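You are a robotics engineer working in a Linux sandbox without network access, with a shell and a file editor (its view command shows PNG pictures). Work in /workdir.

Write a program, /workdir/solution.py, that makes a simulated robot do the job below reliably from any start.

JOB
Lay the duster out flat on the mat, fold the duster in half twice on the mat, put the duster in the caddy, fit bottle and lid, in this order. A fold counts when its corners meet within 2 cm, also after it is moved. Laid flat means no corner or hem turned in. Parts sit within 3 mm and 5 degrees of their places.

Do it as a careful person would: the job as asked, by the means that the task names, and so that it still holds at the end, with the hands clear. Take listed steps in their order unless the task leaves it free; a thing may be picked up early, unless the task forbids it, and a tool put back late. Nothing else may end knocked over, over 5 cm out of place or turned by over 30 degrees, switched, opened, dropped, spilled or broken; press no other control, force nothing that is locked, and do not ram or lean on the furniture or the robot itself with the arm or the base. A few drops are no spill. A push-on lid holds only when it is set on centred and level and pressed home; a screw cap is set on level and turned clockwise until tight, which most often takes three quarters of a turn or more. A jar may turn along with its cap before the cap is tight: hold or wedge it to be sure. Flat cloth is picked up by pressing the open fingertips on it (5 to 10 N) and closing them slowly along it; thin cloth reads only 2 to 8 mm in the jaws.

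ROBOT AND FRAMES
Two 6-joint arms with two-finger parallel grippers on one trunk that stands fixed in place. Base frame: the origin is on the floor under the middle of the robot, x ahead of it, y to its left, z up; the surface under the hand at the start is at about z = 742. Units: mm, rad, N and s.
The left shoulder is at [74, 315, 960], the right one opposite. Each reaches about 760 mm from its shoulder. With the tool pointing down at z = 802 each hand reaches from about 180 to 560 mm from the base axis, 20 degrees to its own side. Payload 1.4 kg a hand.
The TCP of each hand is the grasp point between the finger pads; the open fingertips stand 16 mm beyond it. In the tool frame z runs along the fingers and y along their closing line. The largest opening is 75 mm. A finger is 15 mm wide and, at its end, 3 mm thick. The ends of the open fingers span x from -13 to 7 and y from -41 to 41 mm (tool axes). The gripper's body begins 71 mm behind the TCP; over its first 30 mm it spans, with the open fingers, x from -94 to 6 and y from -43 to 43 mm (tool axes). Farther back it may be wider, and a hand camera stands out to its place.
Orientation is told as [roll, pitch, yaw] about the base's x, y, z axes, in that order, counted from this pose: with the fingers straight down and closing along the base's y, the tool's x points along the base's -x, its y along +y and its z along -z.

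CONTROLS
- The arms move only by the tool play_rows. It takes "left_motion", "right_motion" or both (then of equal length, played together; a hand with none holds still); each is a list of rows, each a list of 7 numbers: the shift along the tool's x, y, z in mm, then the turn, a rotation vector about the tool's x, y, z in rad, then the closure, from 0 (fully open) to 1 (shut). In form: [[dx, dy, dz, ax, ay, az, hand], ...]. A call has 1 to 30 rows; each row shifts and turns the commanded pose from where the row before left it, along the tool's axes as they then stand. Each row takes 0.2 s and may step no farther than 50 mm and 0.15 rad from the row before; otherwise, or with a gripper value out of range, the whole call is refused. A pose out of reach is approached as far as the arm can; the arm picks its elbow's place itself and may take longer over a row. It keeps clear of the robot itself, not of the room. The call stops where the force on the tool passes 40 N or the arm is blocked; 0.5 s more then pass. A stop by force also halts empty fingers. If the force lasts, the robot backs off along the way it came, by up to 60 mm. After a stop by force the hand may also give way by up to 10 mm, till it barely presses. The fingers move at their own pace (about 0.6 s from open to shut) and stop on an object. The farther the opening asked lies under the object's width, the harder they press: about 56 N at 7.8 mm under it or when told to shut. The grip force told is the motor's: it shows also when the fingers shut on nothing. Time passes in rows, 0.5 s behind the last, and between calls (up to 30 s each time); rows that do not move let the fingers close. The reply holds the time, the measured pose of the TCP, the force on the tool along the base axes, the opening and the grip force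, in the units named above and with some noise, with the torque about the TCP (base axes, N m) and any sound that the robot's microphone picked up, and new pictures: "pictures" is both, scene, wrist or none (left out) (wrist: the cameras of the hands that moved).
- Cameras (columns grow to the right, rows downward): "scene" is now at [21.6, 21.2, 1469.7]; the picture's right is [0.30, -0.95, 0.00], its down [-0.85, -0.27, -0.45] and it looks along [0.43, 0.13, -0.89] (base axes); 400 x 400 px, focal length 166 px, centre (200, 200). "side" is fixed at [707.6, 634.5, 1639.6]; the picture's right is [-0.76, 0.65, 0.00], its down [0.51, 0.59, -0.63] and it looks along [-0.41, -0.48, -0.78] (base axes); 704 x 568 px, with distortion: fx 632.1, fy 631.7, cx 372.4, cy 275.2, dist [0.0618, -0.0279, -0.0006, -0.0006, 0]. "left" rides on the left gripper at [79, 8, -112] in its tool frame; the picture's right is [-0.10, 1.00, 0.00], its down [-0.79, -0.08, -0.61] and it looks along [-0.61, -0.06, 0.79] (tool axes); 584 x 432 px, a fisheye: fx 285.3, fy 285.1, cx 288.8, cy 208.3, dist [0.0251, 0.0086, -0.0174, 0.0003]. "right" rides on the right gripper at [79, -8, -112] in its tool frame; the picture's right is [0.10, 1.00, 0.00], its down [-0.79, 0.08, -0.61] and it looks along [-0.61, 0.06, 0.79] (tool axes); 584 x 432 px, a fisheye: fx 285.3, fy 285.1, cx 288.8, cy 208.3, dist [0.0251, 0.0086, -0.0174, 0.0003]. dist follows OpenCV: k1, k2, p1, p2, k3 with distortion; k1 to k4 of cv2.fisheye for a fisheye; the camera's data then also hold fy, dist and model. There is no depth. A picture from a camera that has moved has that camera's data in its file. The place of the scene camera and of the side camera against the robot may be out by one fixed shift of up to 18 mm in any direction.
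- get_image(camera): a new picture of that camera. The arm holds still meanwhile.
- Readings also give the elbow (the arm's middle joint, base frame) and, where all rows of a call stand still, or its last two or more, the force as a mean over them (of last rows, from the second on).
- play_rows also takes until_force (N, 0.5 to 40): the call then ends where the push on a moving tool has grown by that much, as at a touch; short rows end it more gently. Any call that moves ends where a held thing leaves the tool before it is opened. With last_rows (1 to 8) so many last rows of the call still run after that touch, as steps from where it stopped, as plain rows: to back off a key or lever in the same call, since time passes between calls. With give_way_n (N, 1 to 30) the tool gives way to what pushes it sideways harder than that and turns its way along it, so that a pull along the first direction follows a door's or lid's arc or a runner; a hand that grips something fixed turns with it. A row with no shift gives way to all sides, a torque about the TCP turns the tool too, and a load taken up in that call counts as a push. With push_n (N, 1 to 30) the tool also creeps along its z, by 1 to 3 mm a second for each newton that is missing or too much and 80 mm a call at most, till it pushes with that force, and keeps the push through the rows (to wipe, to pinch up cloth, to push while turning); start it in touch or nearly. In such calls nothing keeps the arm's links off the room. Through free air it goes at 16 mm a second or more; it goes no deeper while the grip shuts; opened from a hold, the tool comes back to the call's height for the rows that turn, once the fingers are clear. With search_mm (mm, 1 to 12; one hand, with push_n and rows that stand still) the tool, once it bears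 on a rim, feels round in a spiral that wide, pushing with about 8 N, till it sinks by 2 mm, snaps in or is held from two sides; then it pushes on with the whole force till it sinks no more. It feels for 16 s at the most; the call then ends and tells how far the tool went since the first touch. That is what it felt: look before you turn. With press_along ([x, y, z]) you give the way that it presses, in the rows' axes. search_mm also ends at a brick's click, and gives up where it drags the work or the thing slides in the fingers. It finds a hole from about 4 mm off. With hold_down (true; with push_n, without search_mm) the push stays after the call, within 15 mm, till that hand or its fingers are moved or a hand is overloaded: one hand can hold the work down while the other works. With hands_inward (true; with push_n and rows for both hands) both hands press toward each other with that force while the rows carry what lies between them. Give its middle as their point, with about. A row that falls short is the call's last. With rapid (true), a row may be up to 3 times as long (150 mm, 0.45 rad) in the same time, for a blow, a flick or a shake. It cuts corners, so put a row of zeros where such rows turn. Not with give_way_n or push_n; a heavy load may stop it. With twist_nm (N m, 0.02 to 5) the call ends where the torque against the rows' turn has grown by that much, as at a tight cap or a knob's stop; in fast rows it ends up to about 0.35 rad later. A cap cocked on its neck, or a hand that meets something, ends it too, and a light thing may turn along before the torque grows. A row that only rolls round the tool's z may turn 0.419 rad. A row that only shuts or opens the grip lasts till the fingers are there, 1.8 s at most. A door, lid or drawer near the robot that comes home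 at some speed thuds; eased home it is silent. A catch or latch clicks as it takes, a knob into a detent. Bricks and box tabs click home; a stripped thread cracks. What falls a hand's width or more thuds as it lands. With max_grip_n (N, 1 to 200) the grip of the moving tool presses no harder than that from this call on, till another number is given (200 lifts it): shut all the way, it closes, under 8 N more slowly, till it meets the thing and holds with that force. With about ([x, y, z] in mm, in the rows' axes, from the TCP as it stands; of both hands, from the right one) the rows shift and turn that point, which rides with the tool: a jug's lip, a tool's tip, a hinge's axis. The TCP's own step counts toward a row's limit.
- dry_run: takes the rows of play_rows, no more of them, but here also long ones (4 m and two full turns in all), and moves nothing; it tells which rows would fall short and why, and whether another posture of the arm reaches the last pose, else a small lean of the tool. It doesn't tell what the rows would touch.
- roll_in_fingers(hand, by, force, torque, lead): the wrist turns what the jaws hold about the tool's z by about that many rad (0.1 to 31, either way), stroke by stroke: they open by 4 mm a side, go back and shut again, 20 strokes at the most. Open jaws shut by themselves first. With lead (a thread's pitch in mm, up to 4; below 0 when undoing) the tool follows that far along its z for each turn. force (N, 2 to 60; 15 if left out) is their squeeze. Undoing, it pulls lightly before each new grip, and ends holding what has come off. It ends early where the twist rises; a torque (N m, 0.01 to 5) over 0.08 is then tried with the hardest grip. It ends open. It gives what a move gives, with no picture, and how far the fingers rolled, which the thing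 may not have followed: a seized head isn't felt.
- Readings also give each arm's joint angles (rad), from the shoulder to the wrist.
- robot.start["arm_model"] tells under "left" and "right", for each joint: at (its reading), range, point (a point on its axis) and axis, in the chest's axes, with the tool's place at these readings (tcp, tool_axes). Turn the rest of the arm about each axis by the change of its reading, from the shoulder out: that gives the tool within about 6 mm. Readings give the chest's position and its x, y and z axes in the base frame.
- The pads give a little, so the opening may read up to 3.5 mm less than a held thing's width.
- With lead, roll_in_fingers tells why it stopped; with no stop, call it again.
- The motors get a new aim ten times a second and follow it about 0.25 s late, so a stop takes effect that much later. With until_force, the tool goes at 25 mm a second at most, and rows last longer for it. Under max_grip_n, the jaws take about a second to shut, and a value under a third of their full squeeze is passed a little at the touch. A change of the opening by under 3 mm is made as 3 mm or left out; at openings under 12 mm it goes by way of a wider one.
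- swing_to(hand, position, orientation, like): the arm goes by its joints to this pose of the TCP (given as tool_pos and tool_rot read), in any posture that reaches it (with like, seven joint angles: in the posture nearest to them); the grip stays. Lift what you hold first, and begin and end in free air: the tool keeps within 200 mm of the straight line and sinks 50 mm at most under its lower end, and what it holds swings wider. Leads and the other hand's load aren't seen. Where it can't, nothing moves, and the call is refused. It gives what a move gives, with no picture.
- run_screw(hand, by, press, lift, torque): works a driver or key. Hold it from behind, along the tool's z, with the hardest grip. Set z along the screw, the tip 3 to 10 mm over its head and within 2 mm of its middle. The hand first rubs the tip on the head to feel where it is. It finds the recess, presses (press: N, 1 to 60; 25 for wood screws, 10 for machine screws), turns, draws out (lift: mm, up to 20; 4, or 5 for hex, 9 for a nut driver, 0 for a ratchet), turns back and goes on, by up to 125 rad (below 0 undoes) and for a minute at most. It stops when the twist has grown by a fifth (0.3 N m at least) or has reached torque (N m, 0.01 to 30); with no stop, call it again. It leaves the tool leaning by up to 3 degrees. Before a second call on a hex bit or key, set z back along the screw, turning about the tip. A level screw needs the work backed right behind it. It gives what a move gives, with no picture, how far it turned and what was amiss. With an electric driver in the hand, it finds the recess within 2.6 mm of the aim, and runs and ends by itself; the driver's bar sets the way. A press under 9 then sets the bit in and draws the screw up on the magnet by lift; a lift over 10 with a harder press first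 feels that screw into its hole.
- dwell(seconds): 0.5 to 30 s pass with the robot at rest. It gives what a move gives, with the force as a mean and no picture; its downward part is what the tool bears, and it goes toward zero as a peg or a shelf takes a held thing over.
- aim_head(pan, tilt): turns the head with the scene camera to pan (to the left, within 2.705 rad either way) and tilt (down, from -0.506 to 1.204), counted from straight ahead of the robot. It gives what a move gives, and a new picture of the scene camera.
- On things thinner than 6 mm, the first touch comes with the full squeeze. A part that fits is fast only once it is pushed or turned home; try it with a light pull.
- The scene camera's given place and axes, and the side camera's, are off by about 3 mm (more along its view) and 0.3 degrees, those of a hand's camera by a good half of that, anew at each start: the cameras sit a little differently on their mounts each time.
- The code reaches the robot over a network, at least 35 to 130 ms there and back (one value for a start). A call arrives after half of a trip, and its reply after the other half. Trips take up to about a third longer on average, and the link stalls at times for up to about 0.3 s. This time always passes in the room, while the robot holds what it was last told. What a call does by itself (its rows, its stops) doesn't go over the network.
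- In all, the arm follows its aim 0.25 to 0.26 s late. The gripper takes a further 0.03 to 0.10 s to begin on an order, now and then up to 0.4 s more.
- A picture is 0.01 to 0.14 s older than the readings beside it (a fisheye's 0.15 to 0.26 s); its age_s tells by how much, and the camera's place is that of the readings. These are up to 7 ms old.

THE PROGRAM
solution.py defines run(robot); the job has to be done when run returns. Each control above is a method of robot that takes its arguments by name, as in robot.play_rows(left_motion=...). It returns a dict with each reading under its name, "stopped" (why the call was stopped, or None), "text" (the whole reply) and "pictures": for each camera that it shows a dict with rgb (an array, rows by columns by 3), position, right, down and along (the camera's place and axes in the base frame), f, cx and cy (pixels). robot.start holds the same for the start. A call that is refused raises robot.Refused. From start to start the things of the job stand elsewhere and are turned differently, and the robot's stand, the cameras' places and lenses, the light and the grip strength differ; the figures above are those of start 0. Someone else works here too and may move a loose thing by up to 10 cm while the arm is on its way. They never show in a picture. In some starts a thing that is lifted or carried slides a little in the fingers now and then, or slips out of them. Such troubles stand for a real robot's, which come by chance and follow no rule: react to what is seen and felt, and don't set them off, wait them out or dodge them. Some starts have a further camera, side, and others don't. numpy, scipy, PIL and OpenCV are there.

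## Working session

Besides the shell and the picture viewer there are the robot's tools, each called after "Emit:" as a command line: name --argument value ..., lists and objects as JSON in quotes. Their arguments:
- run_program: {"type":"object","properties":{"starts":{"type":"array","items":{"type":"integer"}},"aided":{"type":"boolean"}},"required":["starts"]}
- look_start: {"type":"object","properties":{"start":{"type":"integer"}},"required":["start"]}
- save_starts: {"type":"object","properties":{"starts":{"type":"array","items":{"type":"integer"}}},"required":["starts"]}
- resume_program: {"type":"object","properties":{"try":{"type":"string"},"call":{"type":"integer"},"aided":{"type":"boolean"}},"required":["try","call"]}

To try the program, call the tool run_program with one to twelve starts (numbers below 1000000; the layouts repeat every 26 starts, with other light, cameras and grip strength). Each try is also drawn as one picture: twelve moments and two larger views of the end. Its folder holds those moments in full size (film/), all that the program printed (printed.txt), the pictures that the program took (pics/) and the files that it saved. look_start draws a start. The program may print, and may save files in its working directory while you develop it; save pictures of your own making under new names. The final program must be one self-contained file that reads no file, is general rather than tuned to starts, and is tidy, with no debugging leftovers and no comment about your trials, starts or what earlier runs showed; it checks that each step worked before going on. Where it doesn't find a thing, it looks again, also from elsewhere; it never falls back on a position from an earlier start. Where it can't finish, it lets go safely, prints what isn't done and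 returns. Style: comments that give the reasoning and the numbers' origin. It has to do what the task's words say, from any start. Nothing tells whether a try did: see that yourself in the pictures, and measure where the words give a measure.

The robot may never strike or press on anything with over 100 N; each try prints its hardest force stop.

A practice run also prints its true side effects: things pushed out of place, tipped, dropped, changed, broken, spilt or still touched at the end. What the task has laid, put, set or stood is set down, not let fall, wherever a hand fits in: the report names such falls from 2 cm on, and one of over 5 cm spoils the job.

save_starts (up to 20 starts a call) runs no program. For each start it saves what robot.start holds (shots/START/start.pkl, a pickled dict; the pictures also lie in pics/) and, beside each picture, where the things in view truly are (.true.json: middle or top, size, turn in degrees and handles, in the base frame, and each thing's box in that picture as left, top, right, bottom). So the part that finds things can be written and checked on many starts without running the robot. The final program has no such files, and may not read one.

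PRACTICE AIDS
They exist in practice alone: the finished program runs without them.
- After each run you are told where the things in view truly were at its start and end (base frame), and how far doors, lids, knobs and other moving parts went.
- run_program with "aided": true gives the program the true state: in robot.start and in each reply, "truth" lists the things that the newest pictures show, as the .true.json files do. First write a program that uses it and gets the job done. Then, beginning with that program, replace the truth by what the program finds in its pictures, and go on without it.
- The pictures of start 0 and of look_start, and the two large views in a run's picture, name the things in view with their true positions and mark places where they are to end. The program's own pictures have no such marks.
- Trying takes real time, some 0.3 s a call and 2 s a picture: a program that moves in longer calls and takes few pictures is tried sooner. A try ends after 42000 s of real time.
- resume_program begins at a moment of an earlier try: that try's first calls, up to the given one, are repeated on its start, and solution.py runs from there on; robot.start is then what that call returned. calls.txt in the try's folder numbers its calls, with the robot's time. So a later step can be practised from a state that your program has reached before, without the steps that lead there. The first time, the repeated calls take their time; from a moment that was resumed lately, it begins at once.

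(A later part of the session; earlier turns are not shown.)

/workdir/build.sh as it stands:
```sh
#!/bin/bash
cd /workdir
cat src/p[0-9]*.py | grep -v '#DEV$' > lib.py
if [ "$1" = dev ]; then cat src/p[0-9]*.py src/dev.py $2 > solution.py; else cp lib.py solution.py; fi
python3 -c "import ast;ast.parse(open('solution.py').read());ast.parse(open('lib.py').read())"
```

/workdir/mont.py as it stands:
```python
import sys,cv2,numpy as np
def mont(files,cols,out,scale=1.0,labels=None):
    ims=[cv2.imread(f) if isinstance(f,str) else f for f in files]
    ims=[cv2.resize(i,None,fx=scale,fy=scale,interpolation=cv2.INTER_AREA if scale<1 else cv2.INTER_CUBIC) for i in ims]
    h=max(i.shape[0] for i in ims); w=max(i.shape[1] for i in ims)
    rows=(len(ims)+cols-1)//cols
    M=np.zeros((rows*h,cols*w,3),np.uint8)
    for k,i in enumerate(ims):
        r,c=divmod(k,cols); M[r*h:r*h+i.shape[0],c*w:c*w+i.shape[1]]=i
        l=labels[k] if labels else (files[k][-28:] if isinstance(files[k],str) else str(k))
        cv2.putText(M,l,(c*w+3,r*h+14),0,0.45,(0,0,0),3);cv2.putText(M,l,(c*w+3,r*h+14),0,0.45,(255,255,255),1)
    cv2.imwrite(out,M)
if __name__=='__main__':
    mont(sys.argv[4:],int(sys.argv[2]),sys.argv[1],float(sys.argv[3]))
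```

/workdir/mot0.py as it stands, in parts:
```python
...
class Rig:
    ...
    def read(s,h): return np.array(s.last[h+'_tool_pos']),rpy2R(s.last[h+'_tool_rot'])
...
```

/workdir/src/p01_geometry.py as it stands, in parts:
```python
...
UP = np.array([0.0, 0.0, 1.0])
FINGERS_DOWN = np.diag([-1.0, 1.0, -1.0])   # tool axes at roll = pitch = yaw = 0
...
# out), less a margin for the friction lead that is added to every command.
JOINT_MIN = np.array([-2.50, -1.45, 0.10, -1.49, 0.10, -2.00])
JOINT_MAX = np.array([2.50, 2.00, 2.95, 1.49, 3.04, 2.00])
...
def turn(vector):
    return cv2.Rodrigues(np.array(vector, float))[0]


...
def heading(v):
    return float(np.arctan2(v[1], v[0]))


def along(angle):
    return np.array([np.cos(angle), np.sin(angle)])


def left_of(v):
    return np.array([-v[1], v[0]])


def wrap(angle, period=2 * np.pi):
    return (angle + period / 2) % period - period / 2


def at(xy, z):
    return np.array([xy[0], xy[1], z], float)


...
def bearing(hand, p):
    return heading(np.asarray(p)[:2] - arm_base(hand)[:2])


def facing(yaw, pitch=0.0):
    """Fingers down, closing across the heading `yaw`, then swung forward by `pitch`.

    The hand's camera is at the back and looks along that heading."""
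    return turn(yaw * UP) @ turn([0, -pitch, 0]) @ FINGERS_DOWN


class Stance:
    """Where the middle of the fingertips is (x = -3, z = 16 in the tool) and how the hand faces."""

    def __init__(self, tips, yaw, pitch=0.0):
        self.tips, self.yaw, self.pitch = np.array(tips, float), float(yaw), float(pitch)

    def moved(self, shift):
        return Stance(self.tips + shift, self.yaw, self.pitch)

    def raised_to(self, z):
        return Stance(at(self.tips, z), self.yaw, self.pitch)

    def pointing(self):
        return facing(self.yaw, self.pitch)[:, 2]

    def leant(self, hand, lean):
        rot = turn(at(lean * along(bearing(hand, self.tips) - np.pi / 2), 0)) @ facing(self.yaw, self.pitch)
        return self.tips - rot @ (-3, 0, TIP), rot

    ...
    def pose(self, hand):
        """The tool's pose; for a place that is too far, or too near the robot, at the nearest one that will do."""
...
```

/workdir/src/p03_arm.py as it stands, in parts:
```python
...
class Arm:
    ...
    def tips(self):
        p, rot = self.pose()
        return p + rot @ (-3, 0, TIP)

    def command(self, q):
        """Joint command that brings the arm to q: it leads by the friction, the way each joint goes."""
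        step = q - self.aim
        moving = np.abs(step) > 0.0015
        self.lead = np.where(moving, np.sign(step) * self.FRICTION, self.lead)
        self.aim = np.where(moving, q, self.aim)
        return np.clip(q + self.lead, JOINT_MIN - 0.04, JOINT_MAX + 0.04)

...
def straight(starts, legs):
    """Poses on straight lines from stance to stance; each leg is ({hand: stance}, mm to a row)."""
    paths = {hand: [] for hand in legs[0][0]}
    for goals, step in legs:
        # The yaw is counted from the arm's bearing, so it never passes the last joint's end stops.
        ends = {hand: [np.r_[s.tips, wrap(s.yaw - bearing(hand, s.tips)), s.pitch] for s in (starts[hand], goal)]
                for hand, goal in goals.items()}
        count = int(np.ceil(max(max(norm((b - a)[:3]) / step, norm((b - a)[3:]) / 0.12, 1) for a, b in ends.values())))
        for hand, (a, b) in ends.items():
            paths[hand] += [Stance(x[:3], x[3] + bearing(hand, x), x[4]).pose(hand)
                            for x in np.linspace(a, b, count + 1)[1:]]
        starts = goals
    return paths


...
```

View /workdir/v/b.png

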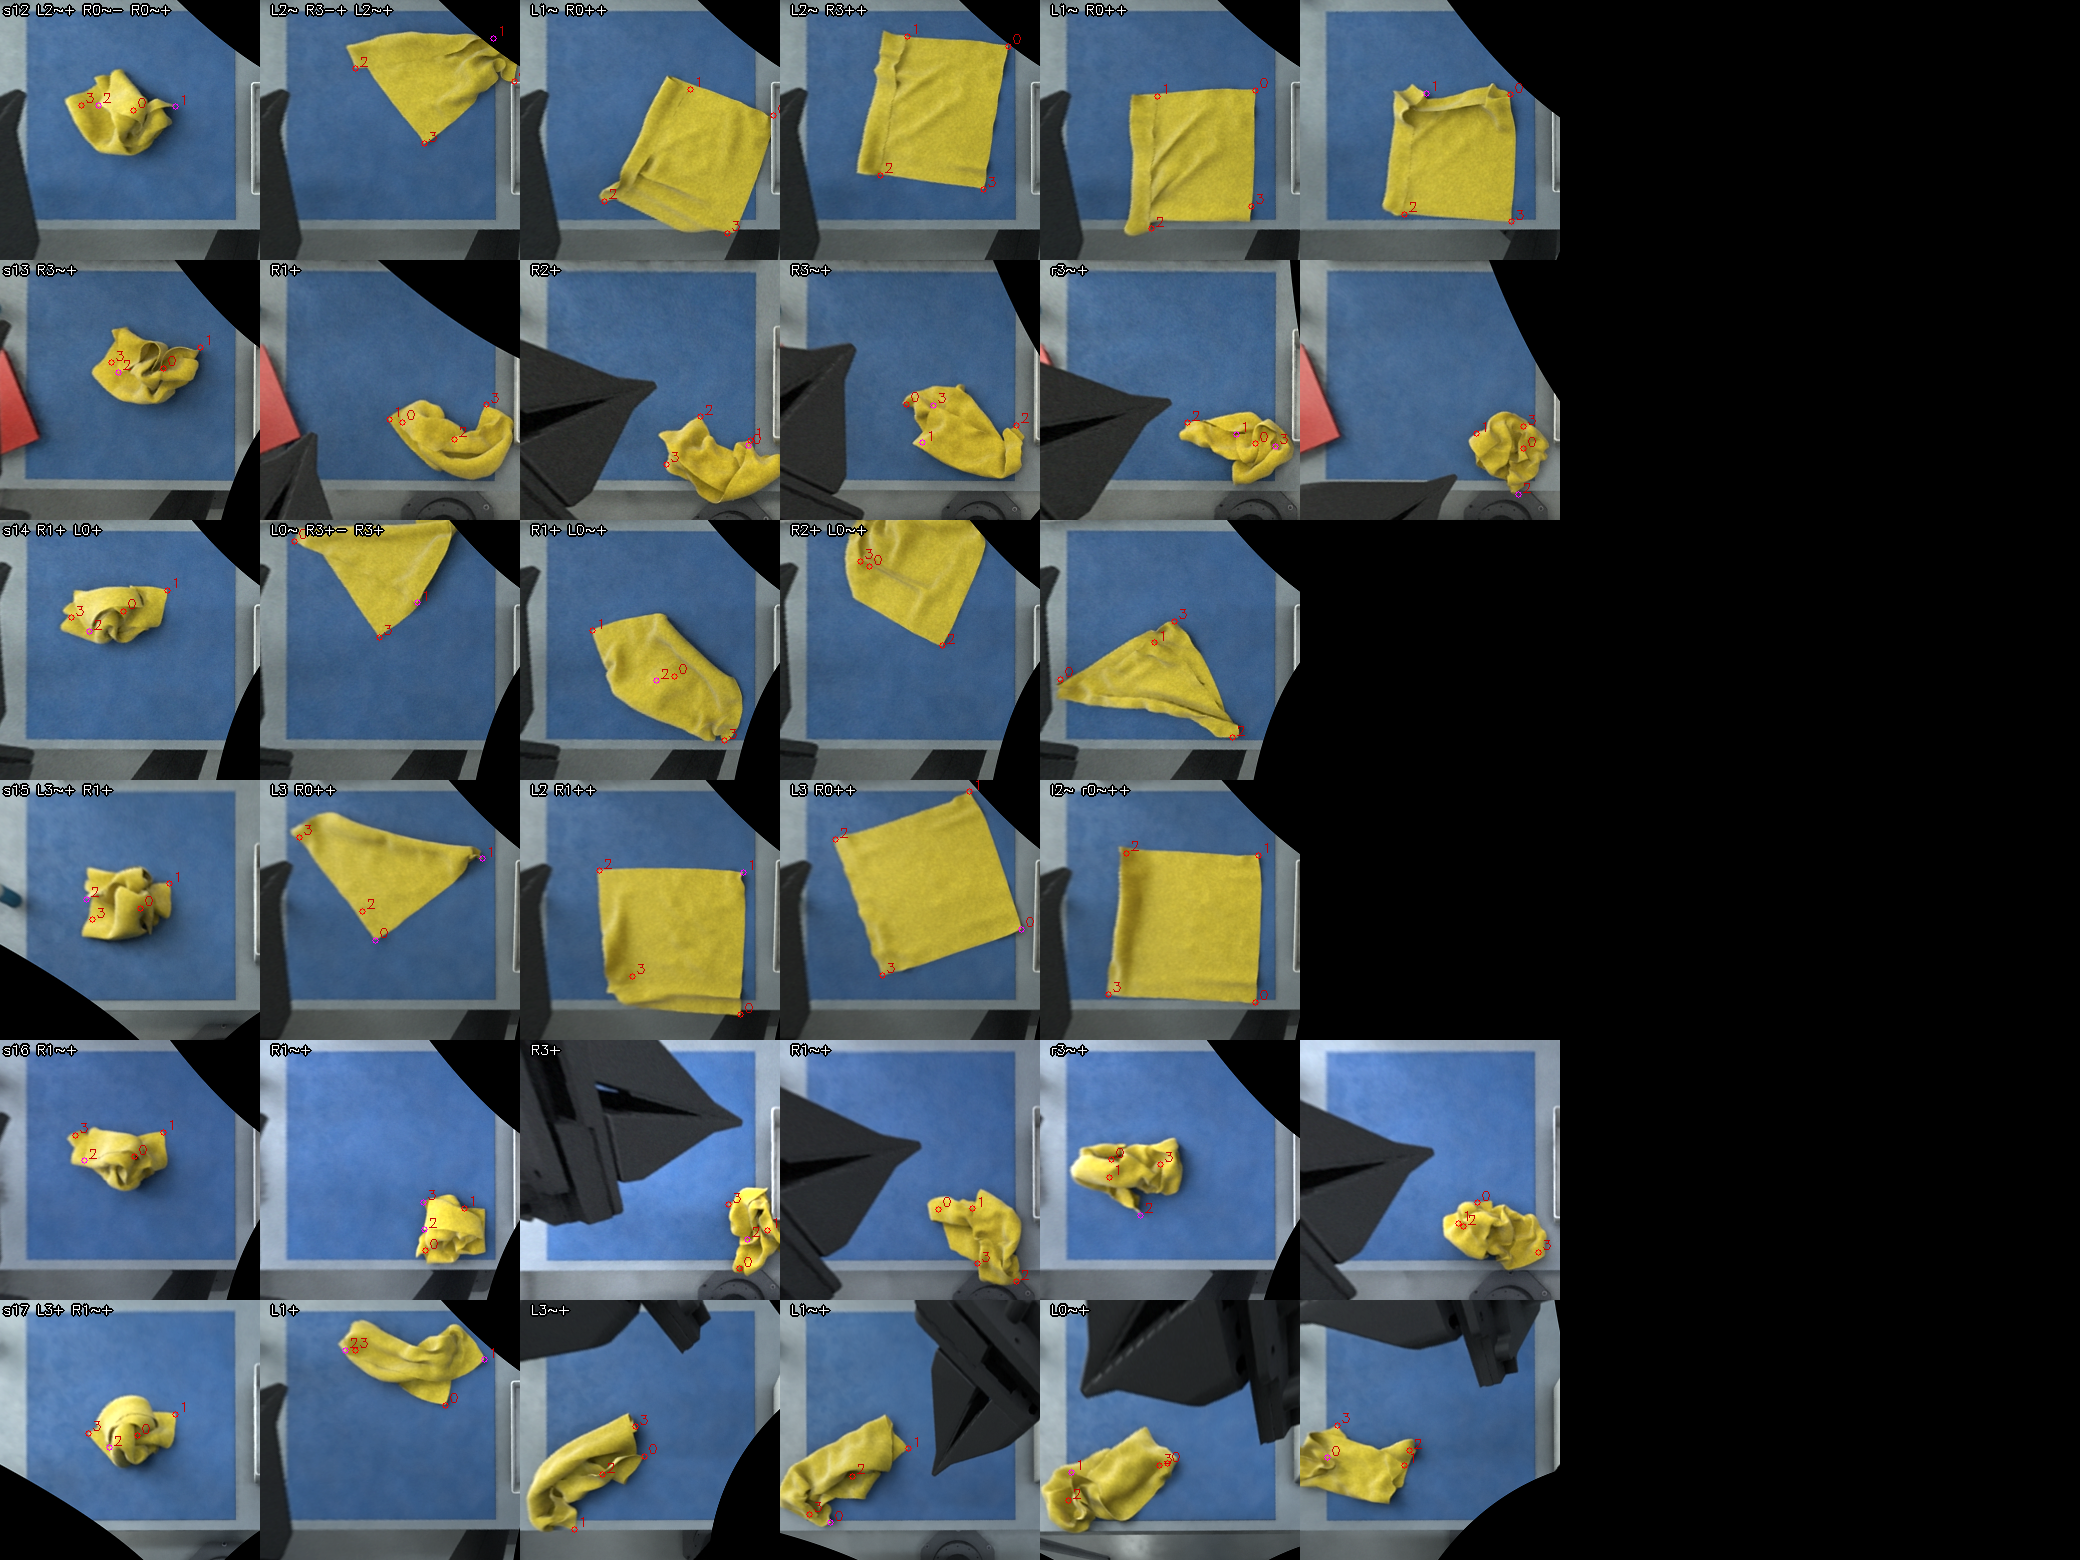

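View /workdir/v/a.png

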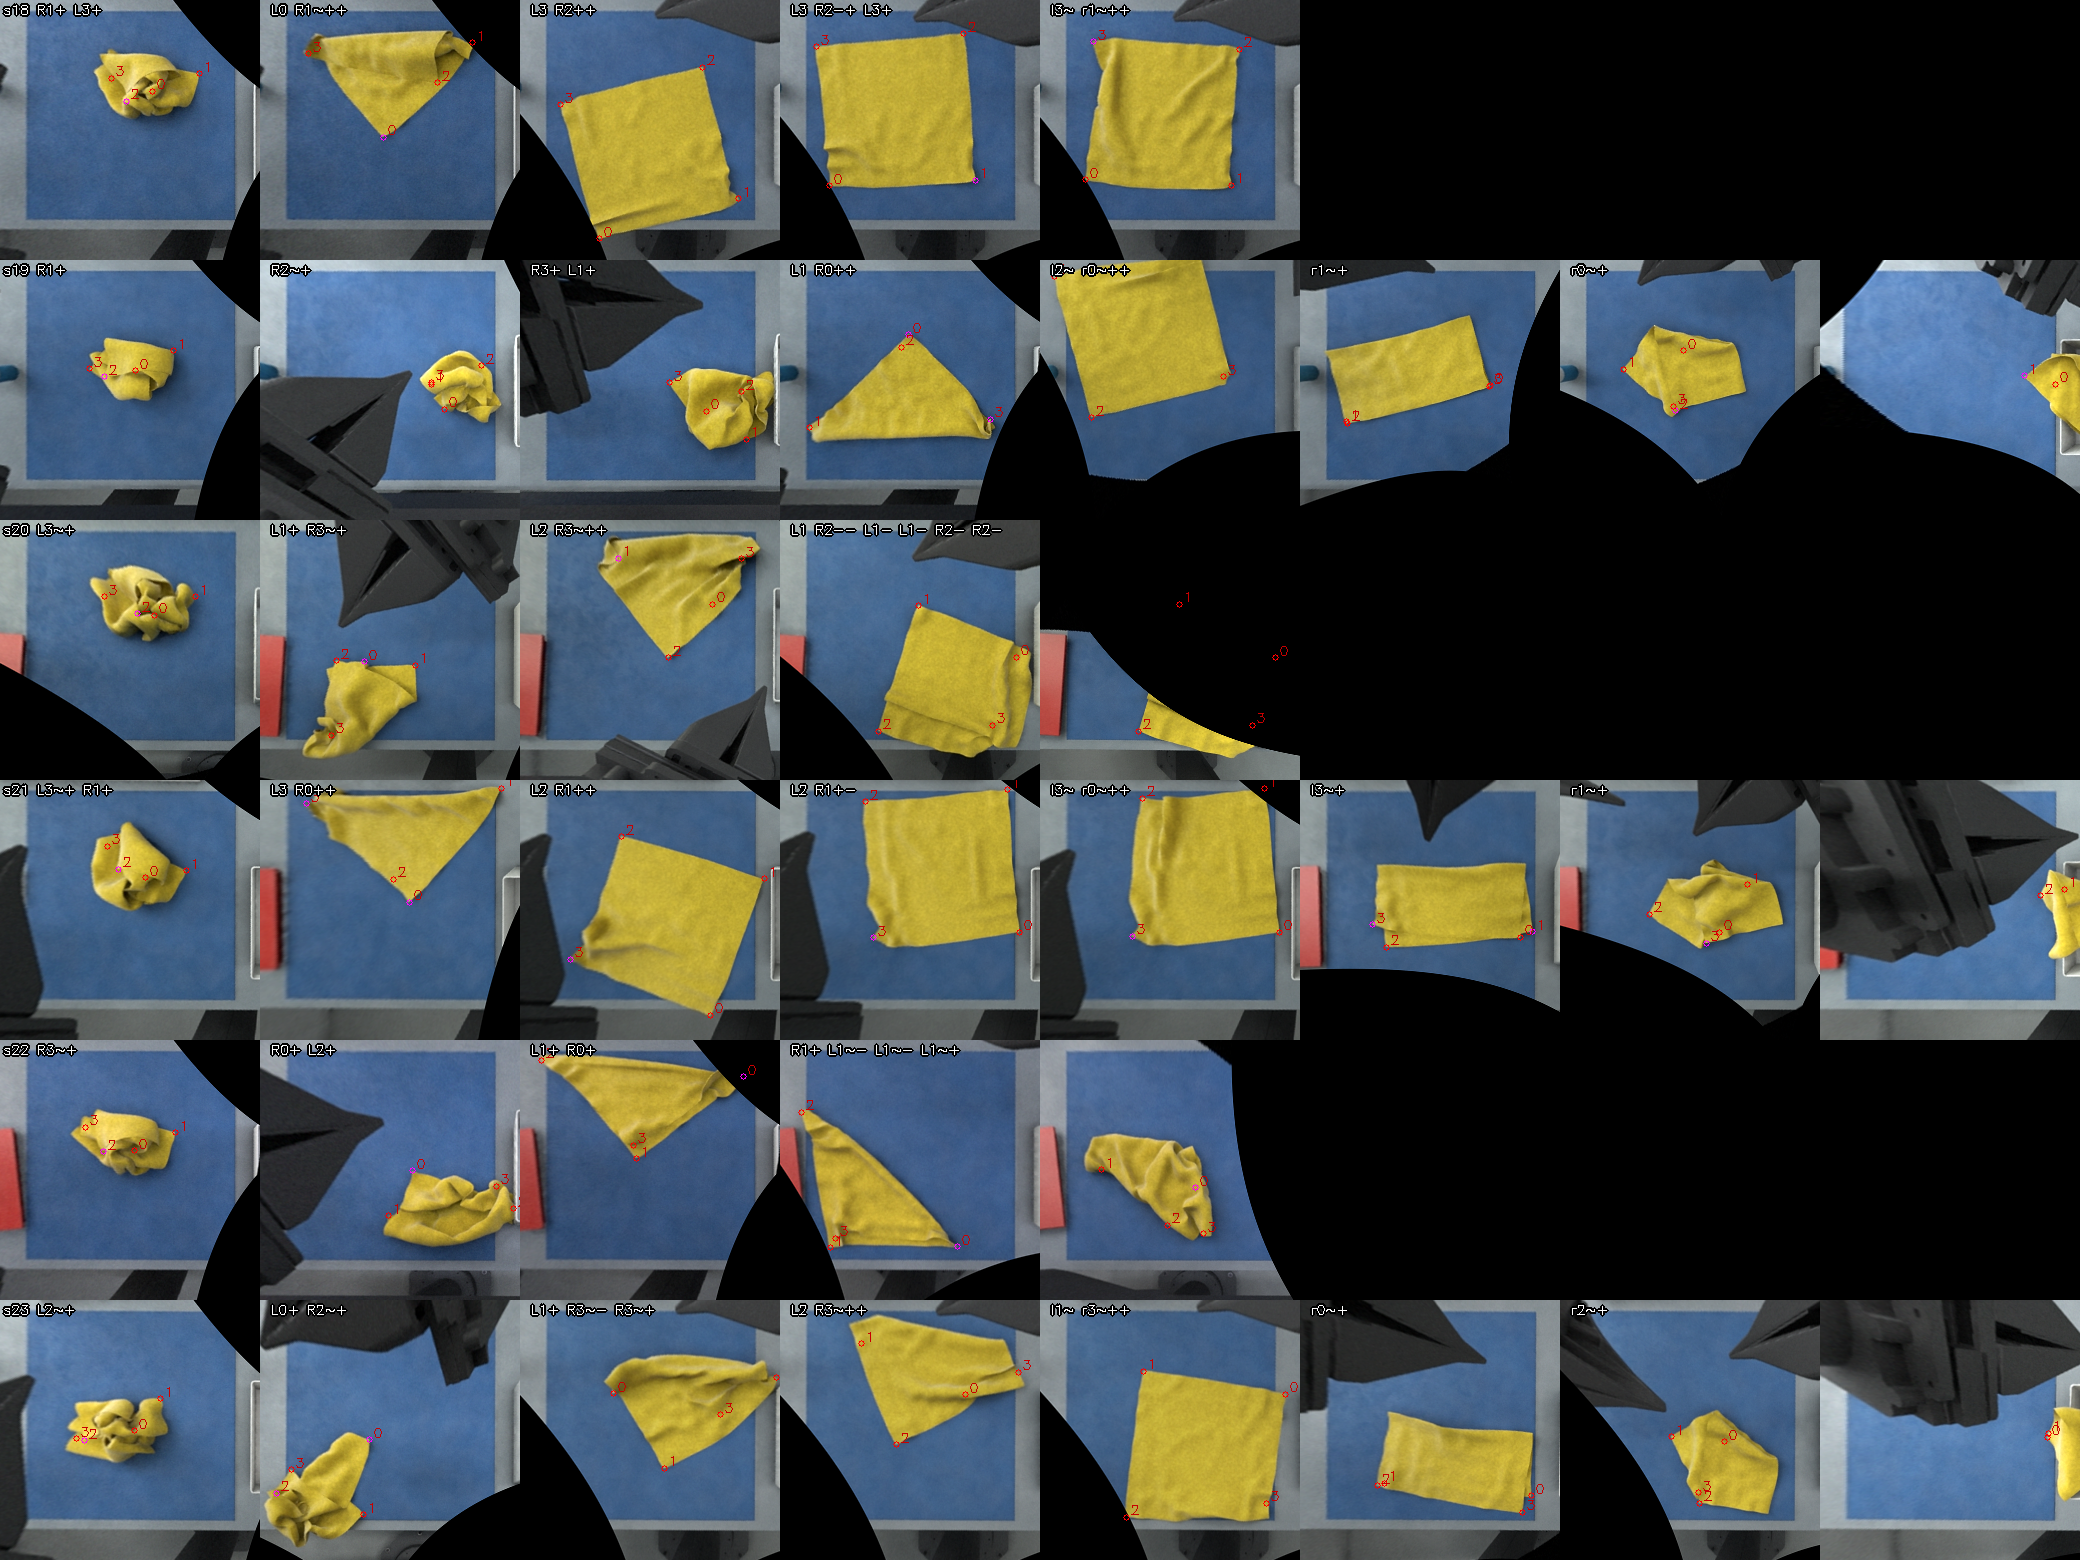

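```bash
cd /workdir; for s in 19 21 23; do echo s$s; grep -nE 'draped|carried|inside|laid|FOLD|DONE' runs/011_start$s/dev.txt | cut -c1-220; done; cat hv.py vw2.py
```

```text
s19
103:[158 299s] view 50 draped left 0 [0. 0. 0. 0. 0. 0.] [[528, -123, 768], [436, 150, 767], [430, 148, 767], [507, -121, 781]] 0.09
105:[159 299s] view 51 draped right 0 [0. 0. 0. 0. 0. 0.] [[527, -124, 767], [436, 150, 767], [429, 148, 767], [506, -121, 781]] 0.09
107:[160 299s] view 52 draped_scene   [[526, -125, 766], [430, 148, 767], [428, 148, 767], [506, -121, 781]] 0.08
108:[161 299s] view 53 draped_side   [[528, -124, 767], [429, 148, 767], [428, 148, 767], [507, -121, 781]] 0.08
109:[165 309s] view 54 laid left 0 [0. 0. 0. 0. 0. 0.] [[360, -169, 743], [287, 119, 743], [284, 117, 744], [358, -169, 744]] 0.49
111:[166 309s] view 55 laid right 0 [0. 0. 0. 0. 0. 0.] [[360, -169, 743], [287, 119, 743], [284, 117, 744], [358, -169, 744]] 0.49
119:[173 320s] FOLD size [147.9 291.8] at [391.6  -9.1] yaw 0.25 stray -4.12 3.71 spread 0.50 gaps [297.1   3.6 295.4   2.2 295.9 296.6] top 753.00 open 0.51
120:[173 320s] DONE fold1
125:[184 337s] view 61 draped right 0 [0. 0. 0. 0. 0. 0.] [[410, -127, 743], [347, 105, 743], [314, -23, 756], [326, -46, 756]] 0.27
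127:[185 337s] view 62 draped_scene   [[410, -127, 743], [347, 105, 743], [314, -23, 757], [326, -46, 756]] 0.27
128:[186 337s] view 63 draped_side   [[410, -127, 743], [347, 105, 743], [314, -23, 756], [326, -46, 756]] 0.27
129:[189 344s] view 64 laid right 0 [0. 0. 0. 0. 0. 0.] [[430, -36, 743], [391, 86, 743], [314, -20, 755], [320, -17, 749]] 0.31
135:[195 352s] FOLD size [133.8 210.8] at [395.5 -45. ] yaw -0.19 stray -24.53 28.61 spread 0.31 gaps [126.8 133.4   9.  111.6 118.3 125.8] top 782.00 open 0.33
136:[195 352s] DONE fold2
142:[208 377s] view 70 carried right 0 [0. 0. 0. 0. 0. 0.] [[398, -104, 743], [398, -105, 745], [325, -265, 832], [296, -274, 783]] 0.23
144:[209 377s] view 71 carried_scene   [[398, -104, 743], [399, -105, 745], [323, -266, 833], [296, -274, 783]] 0.22
145:[210 377s] view 72 carried_side   [[398, -104, 743], [399, -105, 745], [319, -267, 833], [297, -274, 782]] 0.23
146:[213 385s] view 73 inside right 0 [0. 0. 0. 0. 0. 0.] [[370, -261, 745], [377, -243, 811], [318, -399, 746], [311, -363, 745]] 0.24
148:[214 385s] view 74 inside_scene   [[370, -261, 745], [377, -243, 811], [318, -399, 746], [311, -363, 745]] 0.24
149:[215 385s] view 75 inside_side   [[370, -261, 745], [377, -243, 811], [318, -399, 746], [311, -363, 745]] 0.24
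151:[220 399s] FOLD size [115.  235.2] at [ 362.9 -364.1] yaw 0.03 stray -28.94 38.78 spread 0.31 gaps [ 65.5 182.7  32.6 123.1 153.1 151.4] top 815.00 open 0.26
152:[220 399s] DONE away
s21
110:[151 265s] view 49 draped left 0 [0. 0. 0. 0. 0. 0.] [[482, -71, 773], [493, -59, 769], [527, 199, 743], [458, 213, 758]] 0.19
112:[152 265s] view 50 draped right 0 [0. 0. 0. 0. 0. 0.] [[485, -69, 771], [496, -58, 768], [526, 199, 743], [454, 213, 759]] 0.18
114:[153 265s] view 51 draped_scene   [[489, -67, 770], [500, -57, 768], [526, 199, 743], [454, 212, 759]] 0.18
115:[154 265s] view 52 draped_side   [[491, -68, 770], [502, -58, 768], [526, 199, 743], [455, 213, 758]] 0.18
116:[158 275s] view 53 laid left 0 [0. 0. 0. 0. 0. 0.] [[343, -43, 750], [359, -64, 752], [303, 224, 743], [342, 247, 754]] 0.50
118:[159 275s] view 54 laid right 0 [0. 0. 0. 0. 0. 0.] [[343, -40, 750], [359, -62, 752], [307, 227, 743], [347, 249, 754]] 0.50
126:[166 287s] FOLD size [147.9 298.7] at [406.8 102.2] yaw 0.06 stray -10.42 12.69 spread 0.51 gaps [ 25.6 292.6  47.8 289.  268.7 311.3] top 757.00 open 0.52
127:[166 287s] DONE fold1
133:[178 305s] view 60 draped left 0 [0. 0. 0. 0. 0. 0.] [[368, 71, 779], [366, -49, 752], [340, 236, 743], [361, 104, 752]] 0.32
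135:[179 305s] view 61 draped_scene   [[368, 72, 779], [366, -49, 752], [340, 236, 743], [361, 104, 752]] 0.32
136:[180 305s] view 62 draped_side   [[368, 71, 779], [366, -49, 752], [340, 236, 743], [361, 104, 752]] 0.32
137:[183 312s] view 63 laid left 0 [0. 0. 0. 0. 0. 0.] [[357, 93, 743], [452, 37, 743], [392, 232, 743], [339, 103, 765]] 0.31
143:[189 320s] FOLD size [128.1 235.4] at [405.6  93.3] yaw 0.23 stray -31.16 24.30 spread 0.32 gaps [110.6 204.  137.3  31.8 144.6 134.1] top 777.00 open 0.33
144:[189 320s] DONE fold2
150:[202 346s] view 69 carried right 0 [0. 0. 0. 0. 0. 0.] [[356, -74, 847], [440, -5, 743], [419, 39, 743], [329, -7, 844]] 0.13
152:[203 346s] view 70 carried_scene   [[357, -74, 847], [440, -5, 743], [419, 39, 743], [330, -8, 844]] 0.13
153:[204 346s] view 71 carried_side   [[357, -75, 848], [440, -5, 743], [419, 39, 743], [330, -8, 844]] 0.13
154:[206 351s] view 72 inside right 0 [0. 0. 0. 0. 0. 0.] [[338, -173, 748], [442, -78, 749], [430, -31, 743], [309, -140, 773]] 0.28
156:[207 351s] view 73 inside_scene   [[338, -173, 748], [442, -78, 749], [430, -31, 743], [309, -140, 773]] 0.28
157:[208 351s] view 74 inside_side   [[338, -173, 748], [442, -79, 749], [430, -31, 743], [309, -140, 773]] 0.28
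159:[212 358s] FOLD size [142. 203.] at [ 383.3 -156. ] yaw 0.05 stray -44.13 26.34 spread 0.30 gaps [145.6  50.7 156.7  49.2 173.2 142.8] top 816.00 open 0.29
160:[212 358s] DONE away
185:[264 455s] DONE bottle
s23
119:[180 325s] view 52 draped left 0 [0. 0. 0. 0. 0. 0.] [[392, -170, 785], [410, 119, 768], [408, 127, 767], [402, -155, 760]] 0.11
121:[181 325s] view 53 draped right 0 [0. 0. 0. 0. 0. 0.] [[400, -171, 785], [412, 118, 768], [410, 127, 766], [413, -156, 761]] 0.10
123:[182 325s] view 54 draped_scene   [[404, -172, 786], [433, 116, 766], [424, 125, 765], [418, -158, 763]] 0.11
124:[183 325s] view 55 draped_side   [[402, -172, 786], [444, 115, 767], [435, 124, 765], [415, -158, 762]] 0.12
125:[187 334s] view 56 laid left 0 [0. 0. 0. 0. 0. 0.] [[319, -152, 743], [344, 143, 743], [339, 155, 745], [286, -133, 743]] 0.51
127:[188 334s] view 57 laid right 0 [0. 0. 0. 0. 0. 0.] [[319, -152, 743], [344, 143, 743], [339, 155, 745], [286, -133, 743]] 0.51
135:[195 345s] FOLD size [149.2 293.2] at [385.8  -3.4] yaw -0.17 stray -7.72 11.56 spread 0.51 gaps [296.1  11.9 292.   38.1 306.7 282. ] top 764.00 open 0.53
136:[195 345s] DONE fold1
141:[205 361s] view 63 draped right 0 [0. 0. 0. 0. 0. 0.] [[399, -109, 743], [401, 95, 743], [325, 23, 763], [331, -13, 762]] 0.22
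143:[206 361s] view 64 draped_scene   [[399, -109, 743], [401, 95, 743], [325, 23, 763], [331, -13, 762]] 0.22
144:[207 361s] view 65 draped_side   [[399, -109, 743], [401, 95, 743], [325, 23, 763], [331, -13, 762]] 0.22
145:[211 370s] view 66 laid right 0 [0. 0. 0. 0. 0. 0.] [[428, -17, 743], [438, 89, 743], [306, 29, 751], [325, 35, 743]] 0.33
151:[217 379s] FOLD size [139.2 211.8] at [383.7 -23.6] yaw -0.69 stray -22.77 21.51 spread 0.32 gaps [106.5 144.8  21.2 115.4 131.  125.2] top 775.00 open 0.33
152:[217 379s] DONE fold2
158:[230 403s] view 72 carried right 0 [0. 0. 0. 0. 0. 0.] [[429, -20, 743], [428, -18, 746], [394, -198, 837], [443, -201, 783]] 0.21
160:[231 403s] view 73 carried_scene   [[429, -20, 743], [428, -18, 746], [390, -197, 837], [441, -201, 783]] 0.21
161:[232 403s] view 74 carried_side   [[429, -20, 743], [428, -18, 746], [388, -200, 839], [440, -202, 783]] 0.21
162:[234 408s] view 75 inside right 0 [0. 0. 0. 0. 0. 0.] [[437, -144, 743], [445, -145, 743], [341, -312, 746], [461, -267, 745]] 0.28
164:[235 408s] view 76 inside_scene   [[437, -144, 743], [445, -146, 743], [341, -312, 746], [461, -267, 745]] 0.28
165:[236 408s] view 77 inside_side   [[437, -144, 743], [445, -145, 743], [341, -312, 746], [461, -267, 745]] 0.28
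167:[240 415s] FOLD size [137.4 203.5] at [ 419.6 -265.8] yaw 0.06 stray -31.59 33.11 spread 0.31 gaps [  8.2 195.1 127.8 125.3 192.6 122.1] top 814.00 open 0.29
168:[240 415s] DONE away
import sys
from ld import *
# hv.py run half s:i ... : crops around the duster in raw views
run=sys.argv[1]; half=int(sys.argv[2]); ims=[];labs=[]
for a in sys.argv[3:]:
    s,i=a.split(':'); v=load(run,s,int(i))
    if v is None: continue
    C=np.array(v.truth['duster']['own_corners']); uv=v.project(C); c=uv.mean(0).astype(int)
    im=cv2.copyMakeBorder(v.rgb[:,:,::-1],200,200,200,200,cv2.BORDER_CONSTANT); im=im[c[1]+200-half:c[1]+200+half,c[0]+200-half:c[0]+200+half]
    k=450/(2*half); im=cv2.resize(im,(450,450),interpolation=cv2.INTER_CUBIC)
    for j,p in enumerate(uv): cv2.putText(im,str(j),tuple(int(x) for x in (p-c+half)*k),0,.5,(0,0,255),1)
    ims.append(im); labs.append(a+' '+v.label)
mont(ims,4,'v/a.png',1.0,labs)
import sys,glob,pickle,cv2,numpy as np
from mont import mont
# vw2.py run starts(comma) cols scale ids...
run=sys.argv[1]; starts=sys.argv[2].split(','); cols=int(sys.argv[3]); sc=float(sys.argv[4]); ids=[]
for a in sys.argv[5:]:
    if '-' in a[1:]: x,y=a.split('-'); ids+=range(int(x),int(y)+1)
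    else: ids.append(int(a))
ims=[];labs=[]
for s in starts:
    d=glob.glob(f'runs/{run}_start{s}')[0]; n=len(glob.glob(d+'/views/*.png'))
    for i in ids:
        i=i if i>=0 else n+i
        m=cv2.imread(f'{d}/views/{i:03d}.png') if i<n else None
        if m is None: m=np.zeros((432,584,3),np.uint8)
        if m.shape[0]>500: m=cv2.resize(m[:500,60:660],(518,432),interpolation=cv2.INTER_AREA)
        ims.append(m); labs.append(f's{s} {i}')
mont(ims,cols,'v/a.png',sc,labs)
```

```bash
cd /workdir; python3 hv.py 011 90 19:53 19:63 19:72 21:52 21:62 23:55 23:65 23:74
```

```text
(no output)
```

View /workdir/v/a.png

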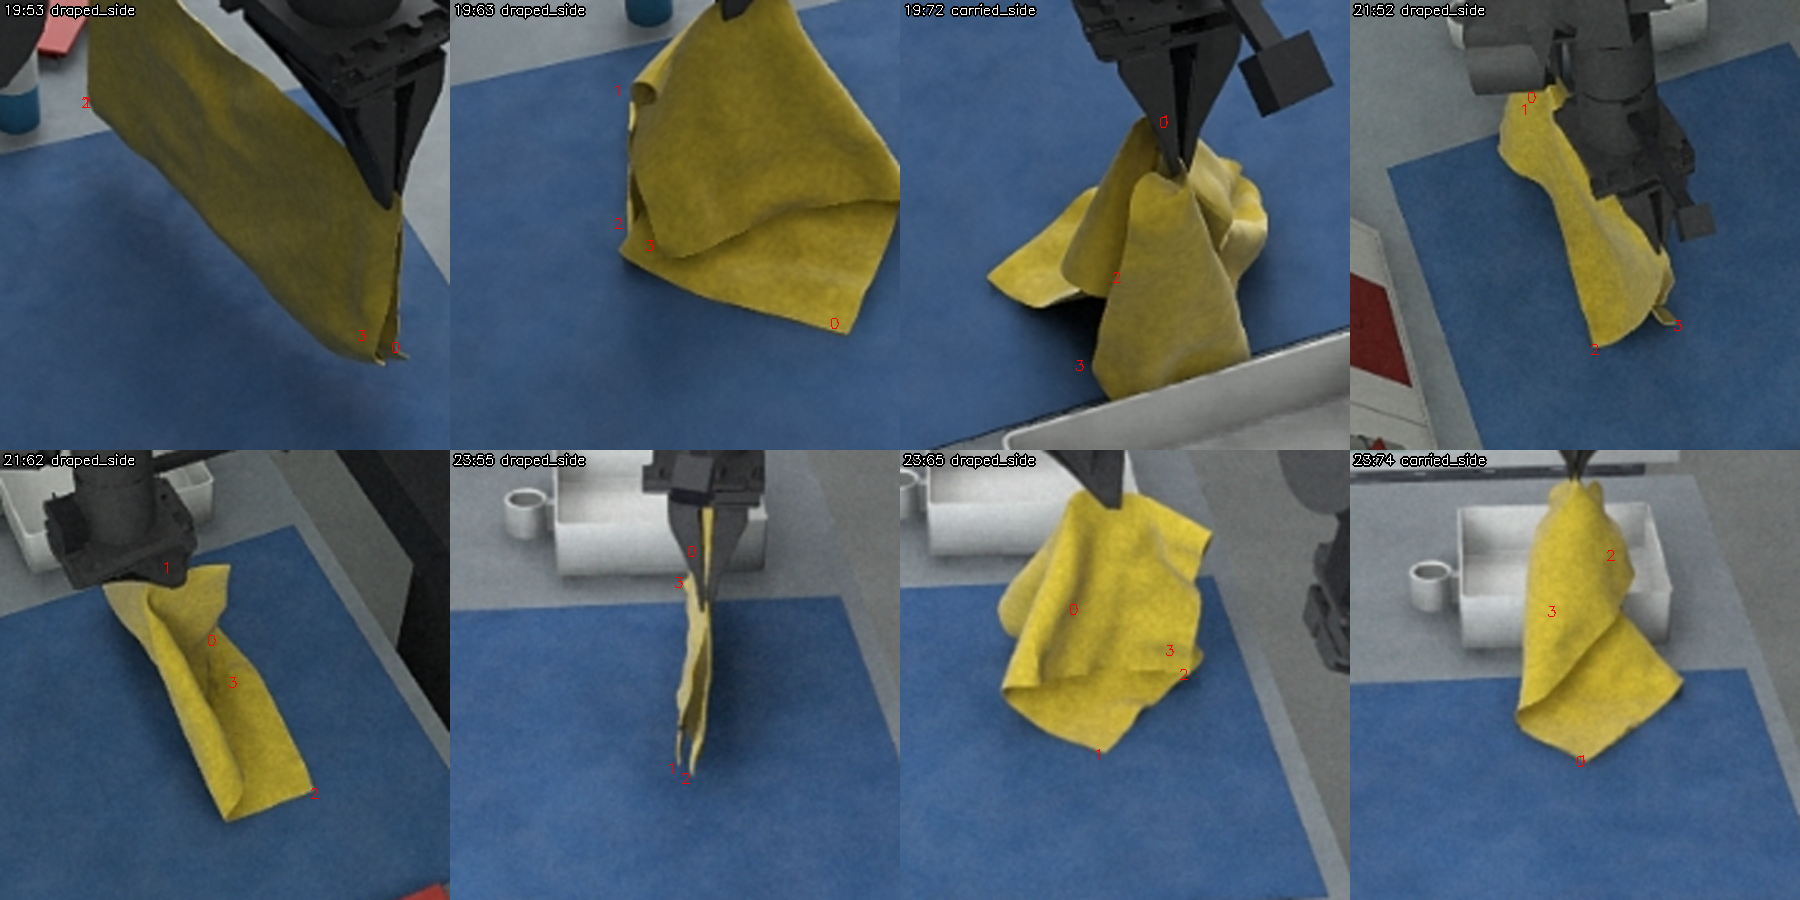

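```bash
cd /workdir; cp -r src old/src_ctx_$(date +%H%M); python3 - <<'E'
import re
p='src/p01_geometry.py'; s=open(p).read()
s=s.replace('''def facing(yaw, pitch=0.0):
    """Fingers down, closing across the heading `yaw`, then swung forward by `pitch`.

    The hand's camera is at the back and looks along that heading."""
    return turn(yaw * UP) @ turn([0, -pitch, 0]) @ FINGERS_DOWN
''','''def facing(yaw, pitch=0.0, roll=0.0):
    """Fingers down, closing across the heading `yaw`, then swung forward by `pitch` and to the left by `roll`.

    The hand's camera is at the back and looks along that heading."""
    return turn(yaw * UP) @ turn([0, -pitch, 0]) @ turn([roll, 0, 0]) @ FINGERS_DOWN
''')
s=s.replace('''    def __init__(self, tips, yaw, pitch=0.0):
        self.tips, self.yaw, self.pitch = np.array(tips, float), float(yaw), float(pitch)

    def moved(self, shift):
        return Stance(self.tips + shift, self.yaw, self.pitch)

    def raised_to(self, z):
        return Stance(at(self.tips, z), self.yaw, self.pitch)

    def pointing(self):
        return facing(self.yaw, self.pitch)[:, 2]

    def leant(self, hand, lean):
        rot = turn(at(lean * along(bearing(hand, self.tips) - np.pi / 2), 0)) @ facing(self.yaw, self.pitch)
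''','''    def __init__(self, tips, yaw, pitch=0.0, roll=0.0):
        self.tips, self.yaw, self.pitch, self.roll = np.array(tips, float), float(yaw), float(pitch), float(roll)

    def moved(self, shift):
        return Stance(self.tips + shift, self.yaw, self.pitch, self.roll)

    def raised_to(self, z):
        return self.moved((z - self.tips[2]) * UP)

    def swung(self, way):
        """The fingers swung further toward this level direction, by its length in rad."""
        ahead = along(self.yaw)
        return Stance(self.tips, self.yaw, self.pitch + way @ ahead, self.roll + way @ left_of(ahead))

    def pointing(self):
        return facing(self.yaw, self.pitch, self.roll)[:, 2]

    def leant(self, hand, lean):
        rot = turn(at(lean * along(bearing(hand, self.tips) - np.pi / 2), 0)) @ facing(self.yaw, self.pitch, self.roll)
''')
s=s.replace('''JOINT_MIN = np.array([-2.50, -1.45, 0.10, -1.49, 0.10, -2.00])''','''JOINT_MIN = np.array([-2.50, -1.45, 0.45, -1.49, 0.10, -2.00])   # the elbow is straight at 0.24''')
open(p,'w').write(s)
p='src/p03_arm.py'; s=open(p).read()
s=s.replace("JOINT_MIN - 0.04, JOINT_MAX + 0.04","JOINT_MIN - 0.03, JOINT_MAX + 0.03")
s=s.replace("wrap(s.yaw - bearing(hand, s.tips)), s.pitch] for s","wrap(s.yaw - bearing(hand, s.tips)), s.pitch, s.roll] for s")
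s=s.replace("x[3] + bearing(hand, x), x[4]).pose(hand)","x[3] + bearing(hand, x), *x[4:]).pose(hand)")
open(p,'w').write(s)
E
cat e7.py | head -50; grep -n "short" runs/012_start*/dev.txt | cut -c1-260 | head -30; ./build.sh; python3 - <<'E'
import sys; sys.path.insert(0,'/workdir')
from lib import *
for spare in (5,10,14,20):
    span=264+np.hypot(245,60)-spare
    print(spare, np.arccos((span**2-264**2-245**2-60**2)/(2*264*np.hypot(245,60)))+np.arctan2(60,245))
E
```

```text
def P(*a):
    with open('dev.txt','a') as f: f.write(' '.join(str(x) for x in a)+'\n')
def show(tag,r):
    P('====',tag,[k for k in r if k not in('pictures',)]); P(r['text'])
def rows_to(arm,poses,c=0.):
    out=[]; cur=arm.sent
    for p,R in poses:
        out.append([float(v) for v in [*(cur[1].T@(p-cur[0])),*turn_vector(cur[1].T@R),c]]); cur=(p,R)
    return out
def run(robot):
    rig=Rig(robot); v=DEV['var']
    rig.mat=Square((450,50),0,210); rig.room={}
    for a in rig.arms.values(): a.calibration.mean[:]=0
    park(rig,SIDE,still=2)
    L,R=rig.arms['left'],rig.arms['right']
    if v==0:
        # out of reach
        rig.swing({'left':Stance((450,300,900),0)},still=2)
        P('sent',L.sent[0],'read',L.read[0])
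        r=robot.dry_run(left_motion=[[-40,0,0,0,0,0,0]]*8); show('dry reach',r)
        r=robot.play_rows(left_motion=[[-40,0,0,0,0,0,0]]*8); show('reach',r)
        r=robot.play_rows(left_motion=[[0,0,0,0,0,0,0]]*3); show('still',r)
        r=robot.play_rows(left_motion=[[40,0,0,0,0,0,0]]*3+[[0,0,0,0,0,0,0]]*2); show('back 120',r)
        # out and back in one call
        r=robot.play_rows(left_motion=[[-40,0,0,0,0,0,0]]*6+[[40,0,0,0,0,0,0]]*6+[[0,0,0,0,0,0,0]]*2); show('out and back',r)
        r=robot.swing_to(hand='left',position=[400,300,900],orientation=[0,0,0]); show('swing',r)
        r=robot.play_rows(left_motion=[[0,0,0,0,0,0,0]]*3); show('still',r)
        r=robot.play_rows(left_motion=[[0,0,-20,0,0,0,0]]+[[0,0,0,0,0,0,0]]*2); show('up20',r)
        r=robot.swing_to(hand='left',position=[400,200,900],orientation=[0,0,0]); 
        r=robot.swing_to(hand='right',position=[400,-200,900],orientation=[0,0,0]); show('swing2',r)
        a=[[0,-20,0,0,0,0,0]]*10; b=[[0,20,0,0,0,0,0]]*10
        try: r=robot.dry_run(left_motion=a,right_motion=b); show('dry together',r)
        except robot.Refused as e: P('refused',e)
        r=robot.play_rows(left_motion=a,right_motion=b); show('together',r)
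        r=robot.play_rows(left_motion=b[:5]+[[0]*7]*2,right_motion=a[:5]+[[0]*7]*2); show('apart 100 each',r)
        r=robot.swing_to(hand='left',position=[300,200,900],orientation=[0,0,0]); 
        r=robot.play_rows(left_motion=[[20,0,0,0,0,0,0]]*12); show('toward trunk',r)
    else:
        # two-hand poses: how near may the hands come?
        rng=np.random.default_rng(v); data=[]; t0=time.time()
        for k in range(260):
            if v==1:
                x=rng.uniform(250,520); y=rng.uniform(-60,120); z=rng.choice([745,760,850,900]); pit=rng.uniform(0,.7); tw=rng.choice([0,0,.4,-.4,.78,-.78])
                d=along(np.pi/2+tw); mk=lambda w:{h:Stance(at(np.array([x,y])+s*d*w/2,z),heading(-s*d),pit).leant(h,0) for h,s in SIDE.items()}
            elif v==2:
                x=rng.uniform(200,560); y=rng.uniform(-80,140); z=rng.uniform(745,1060); tw=rng.uniform(-.9,.9); d=along(np.pi/2+tw)
                yw={h:bearing(h,(x,y))+rng.uniform(-1.7,1.7) for h in SIDE}; pit={h:rng.uniform(-.3,.5) for h in SIDE}
                mk=lambda w:{h:Stance(at(np.array([x,y])+s*d*w/2,z),yw[h],pit[h]).pose(h) for h,s in SIDE.items()}
            else:
                y=rng.uniform(-60,100); z=rng.uniform(750,1060); w=rng.uniform(250,330)
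runs/012_start0/dev.txt:2:==== dry reach ['stopped', 'text', 'left hand would fall short', 'truth']
runs/012_start0/dev.txt:3:left hand would fall short: row 2, 3, 4, 5, 6, 7, 8 (row 2: joint 4 at its end (1 is at the shoulder); short by 26.0 mm and 0.0 rad; no clear posture reaches the last pose from here)
runs/012_start0/dev.txt:14:left hand out of reach, approached as far as the arm can: row 2 (row 2: joint 4 at its end (1 is at the shoulder); short by 22.0 mm and 0.0 rad)
runs/012_start0/dev.txt:85:left hand out of reach, approached as far as the arm can: row 4 (row 4: joint 4 at its end (1 is at the shoulder); short by 38.0 mm and 0.0 rad)
runs/012_start0/dev.txt:188:==== dry together ['stopped', 'text', 'left hand would fall short', 'right hand would fall short', 'truth']
runs/012_start0/dev.txt:189:left hand would fall short: row 7, 8 (row 7: the arm would meet the other arm; short by 17.0 mm and 0.0 rad; another posture of the arm reaches the last pose)
runs/012_start0/dev.txt:190:right hand would fall short: row 7, 8 (row 7: the arm would meet the other arm; short by 10.0 mm and 0.0 rad; another posture of the arm reaches the last pose)
runs/012_start0/dev.txt:201:left hand out of reach, approached as far as the arm can: row 7 (row 7: the arm would meet the other arm; short by 17.0 mm and 0.0 rad)
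runs/012_start0/dev.txt:210:right hand out of reach, approached as far as the arm can: row 7 (row 7: the arm would meet the other arm; short by 10.0 mm and 0.0 rad)
runs/012_start0/dev.txt:251:left hand out of reach, approached as far as the arm can: row 10 (row 10: the arm would meet the robot's body; short by 19.0 mm and 0.0 rad)
runs/012_start1/dev.txt:3:==== dry ['stopped', 'text', 'left hand would fall short', 'truth']
runs/012_start1/dev.txt:4:left hand would fall short: row 1, 2, 3, 4, 5, 6, 7, 8, 9, 10, 11, 12, 13, 14, 15, 16, 17, 18, 19, 20, 21, 22, 23, 24 (row 1: the arm would meet the robot's body; short by 153.0 mm and 0.367 rad; another posture of the arm reaches the
runs/012_start1/dev.txt:5:==== dry ['stopped', 'text', 'left hand would fall short', 'right hand would fall short', 'truth']
runs/012_start1/dev.txt:6:left hand would fall short: row 23, 24, 25 (row 23: the arm would meet the other arm; short by 7.0 mm and 0.0 rad; another posture of the arm reaches the last pose)
runs/012_start1/dev.txt:7:right hand would fall short: row 24, 25 (row 24: the arm would meet the other arm; short by 8.0 mm and 0.0 rad; another posture of the arm reaches the last pose)
runs/012_start2/dev.txt:3:==== dry ['stopped', 'text', 'left hand would fall short', 'right hand would fall short', 'truth']
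runs/012_start2/dev.txt:4:left hand would fall short: row 20, 21, 22 (row 20: the arm would meet the other arm; short by 7.0 mm and 0.0 rad; another posture of the arm reaches the last pose)
runs/012_start2/dev.txt:5:right hand would fall short: row 21, 22 (row 21: the arm would meet the other arm; short by 8.0 mm and 0.0 rad; another posture of the arm reaches the last pose)
runs/012_start3/dev.txt:1:==== dry ['stopped', 'text', 'left hand would fall short', 'right hand would fall short', 'truth']
runs/012_start3/dev.txt:2:left hand would fall short: row 17, 18, 19, 20, 21, 22, 23, 24, 25, 26, 27 (row 17: the arm would meet the robot's body; short by 9.0 mm and 0.0 rad; no clear posture reaches the last pose from here)
runs/012_start3/dev.txt:3:right hand would fall short: row 17, 18, 19, 20, 21, 22, 23, 24, 25, 26, 27 (row 17: the arm would meet the robot's body; short by 9.0 mm and 0.0 rad; no clear posture reaches the last pose from here)
runs/012_start3/dev.txt:4:==== dry ['stopped', 'text', 'left hand would fall short', 'right hand would fall short', 'truth']
runs/012_start3/dev.txt:5:left hand would fall short: row 16, 17, 18, 19, 20, 21, 22, 23, 24, 25, 26, 27 (row 16: the arm would meet the robot's body; short by 8.0 mm and 0.0 rad; no clear posture reaches the last pose from here)
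runs/012_start3/dev.txt:6:right hand would fall short: row 16, 17, 18, 19, 20, 21, 22, 23, 24, 25, 26, 27 (row 16: the arm would meet the robot's body; short by 6.0 mm and 0.0 rad; no clear posture reaches the last pose from here)
5 0.5188272557483695
10 0.6345710364087304
14 0.7071360827308344
20 0.7988496828047534
```

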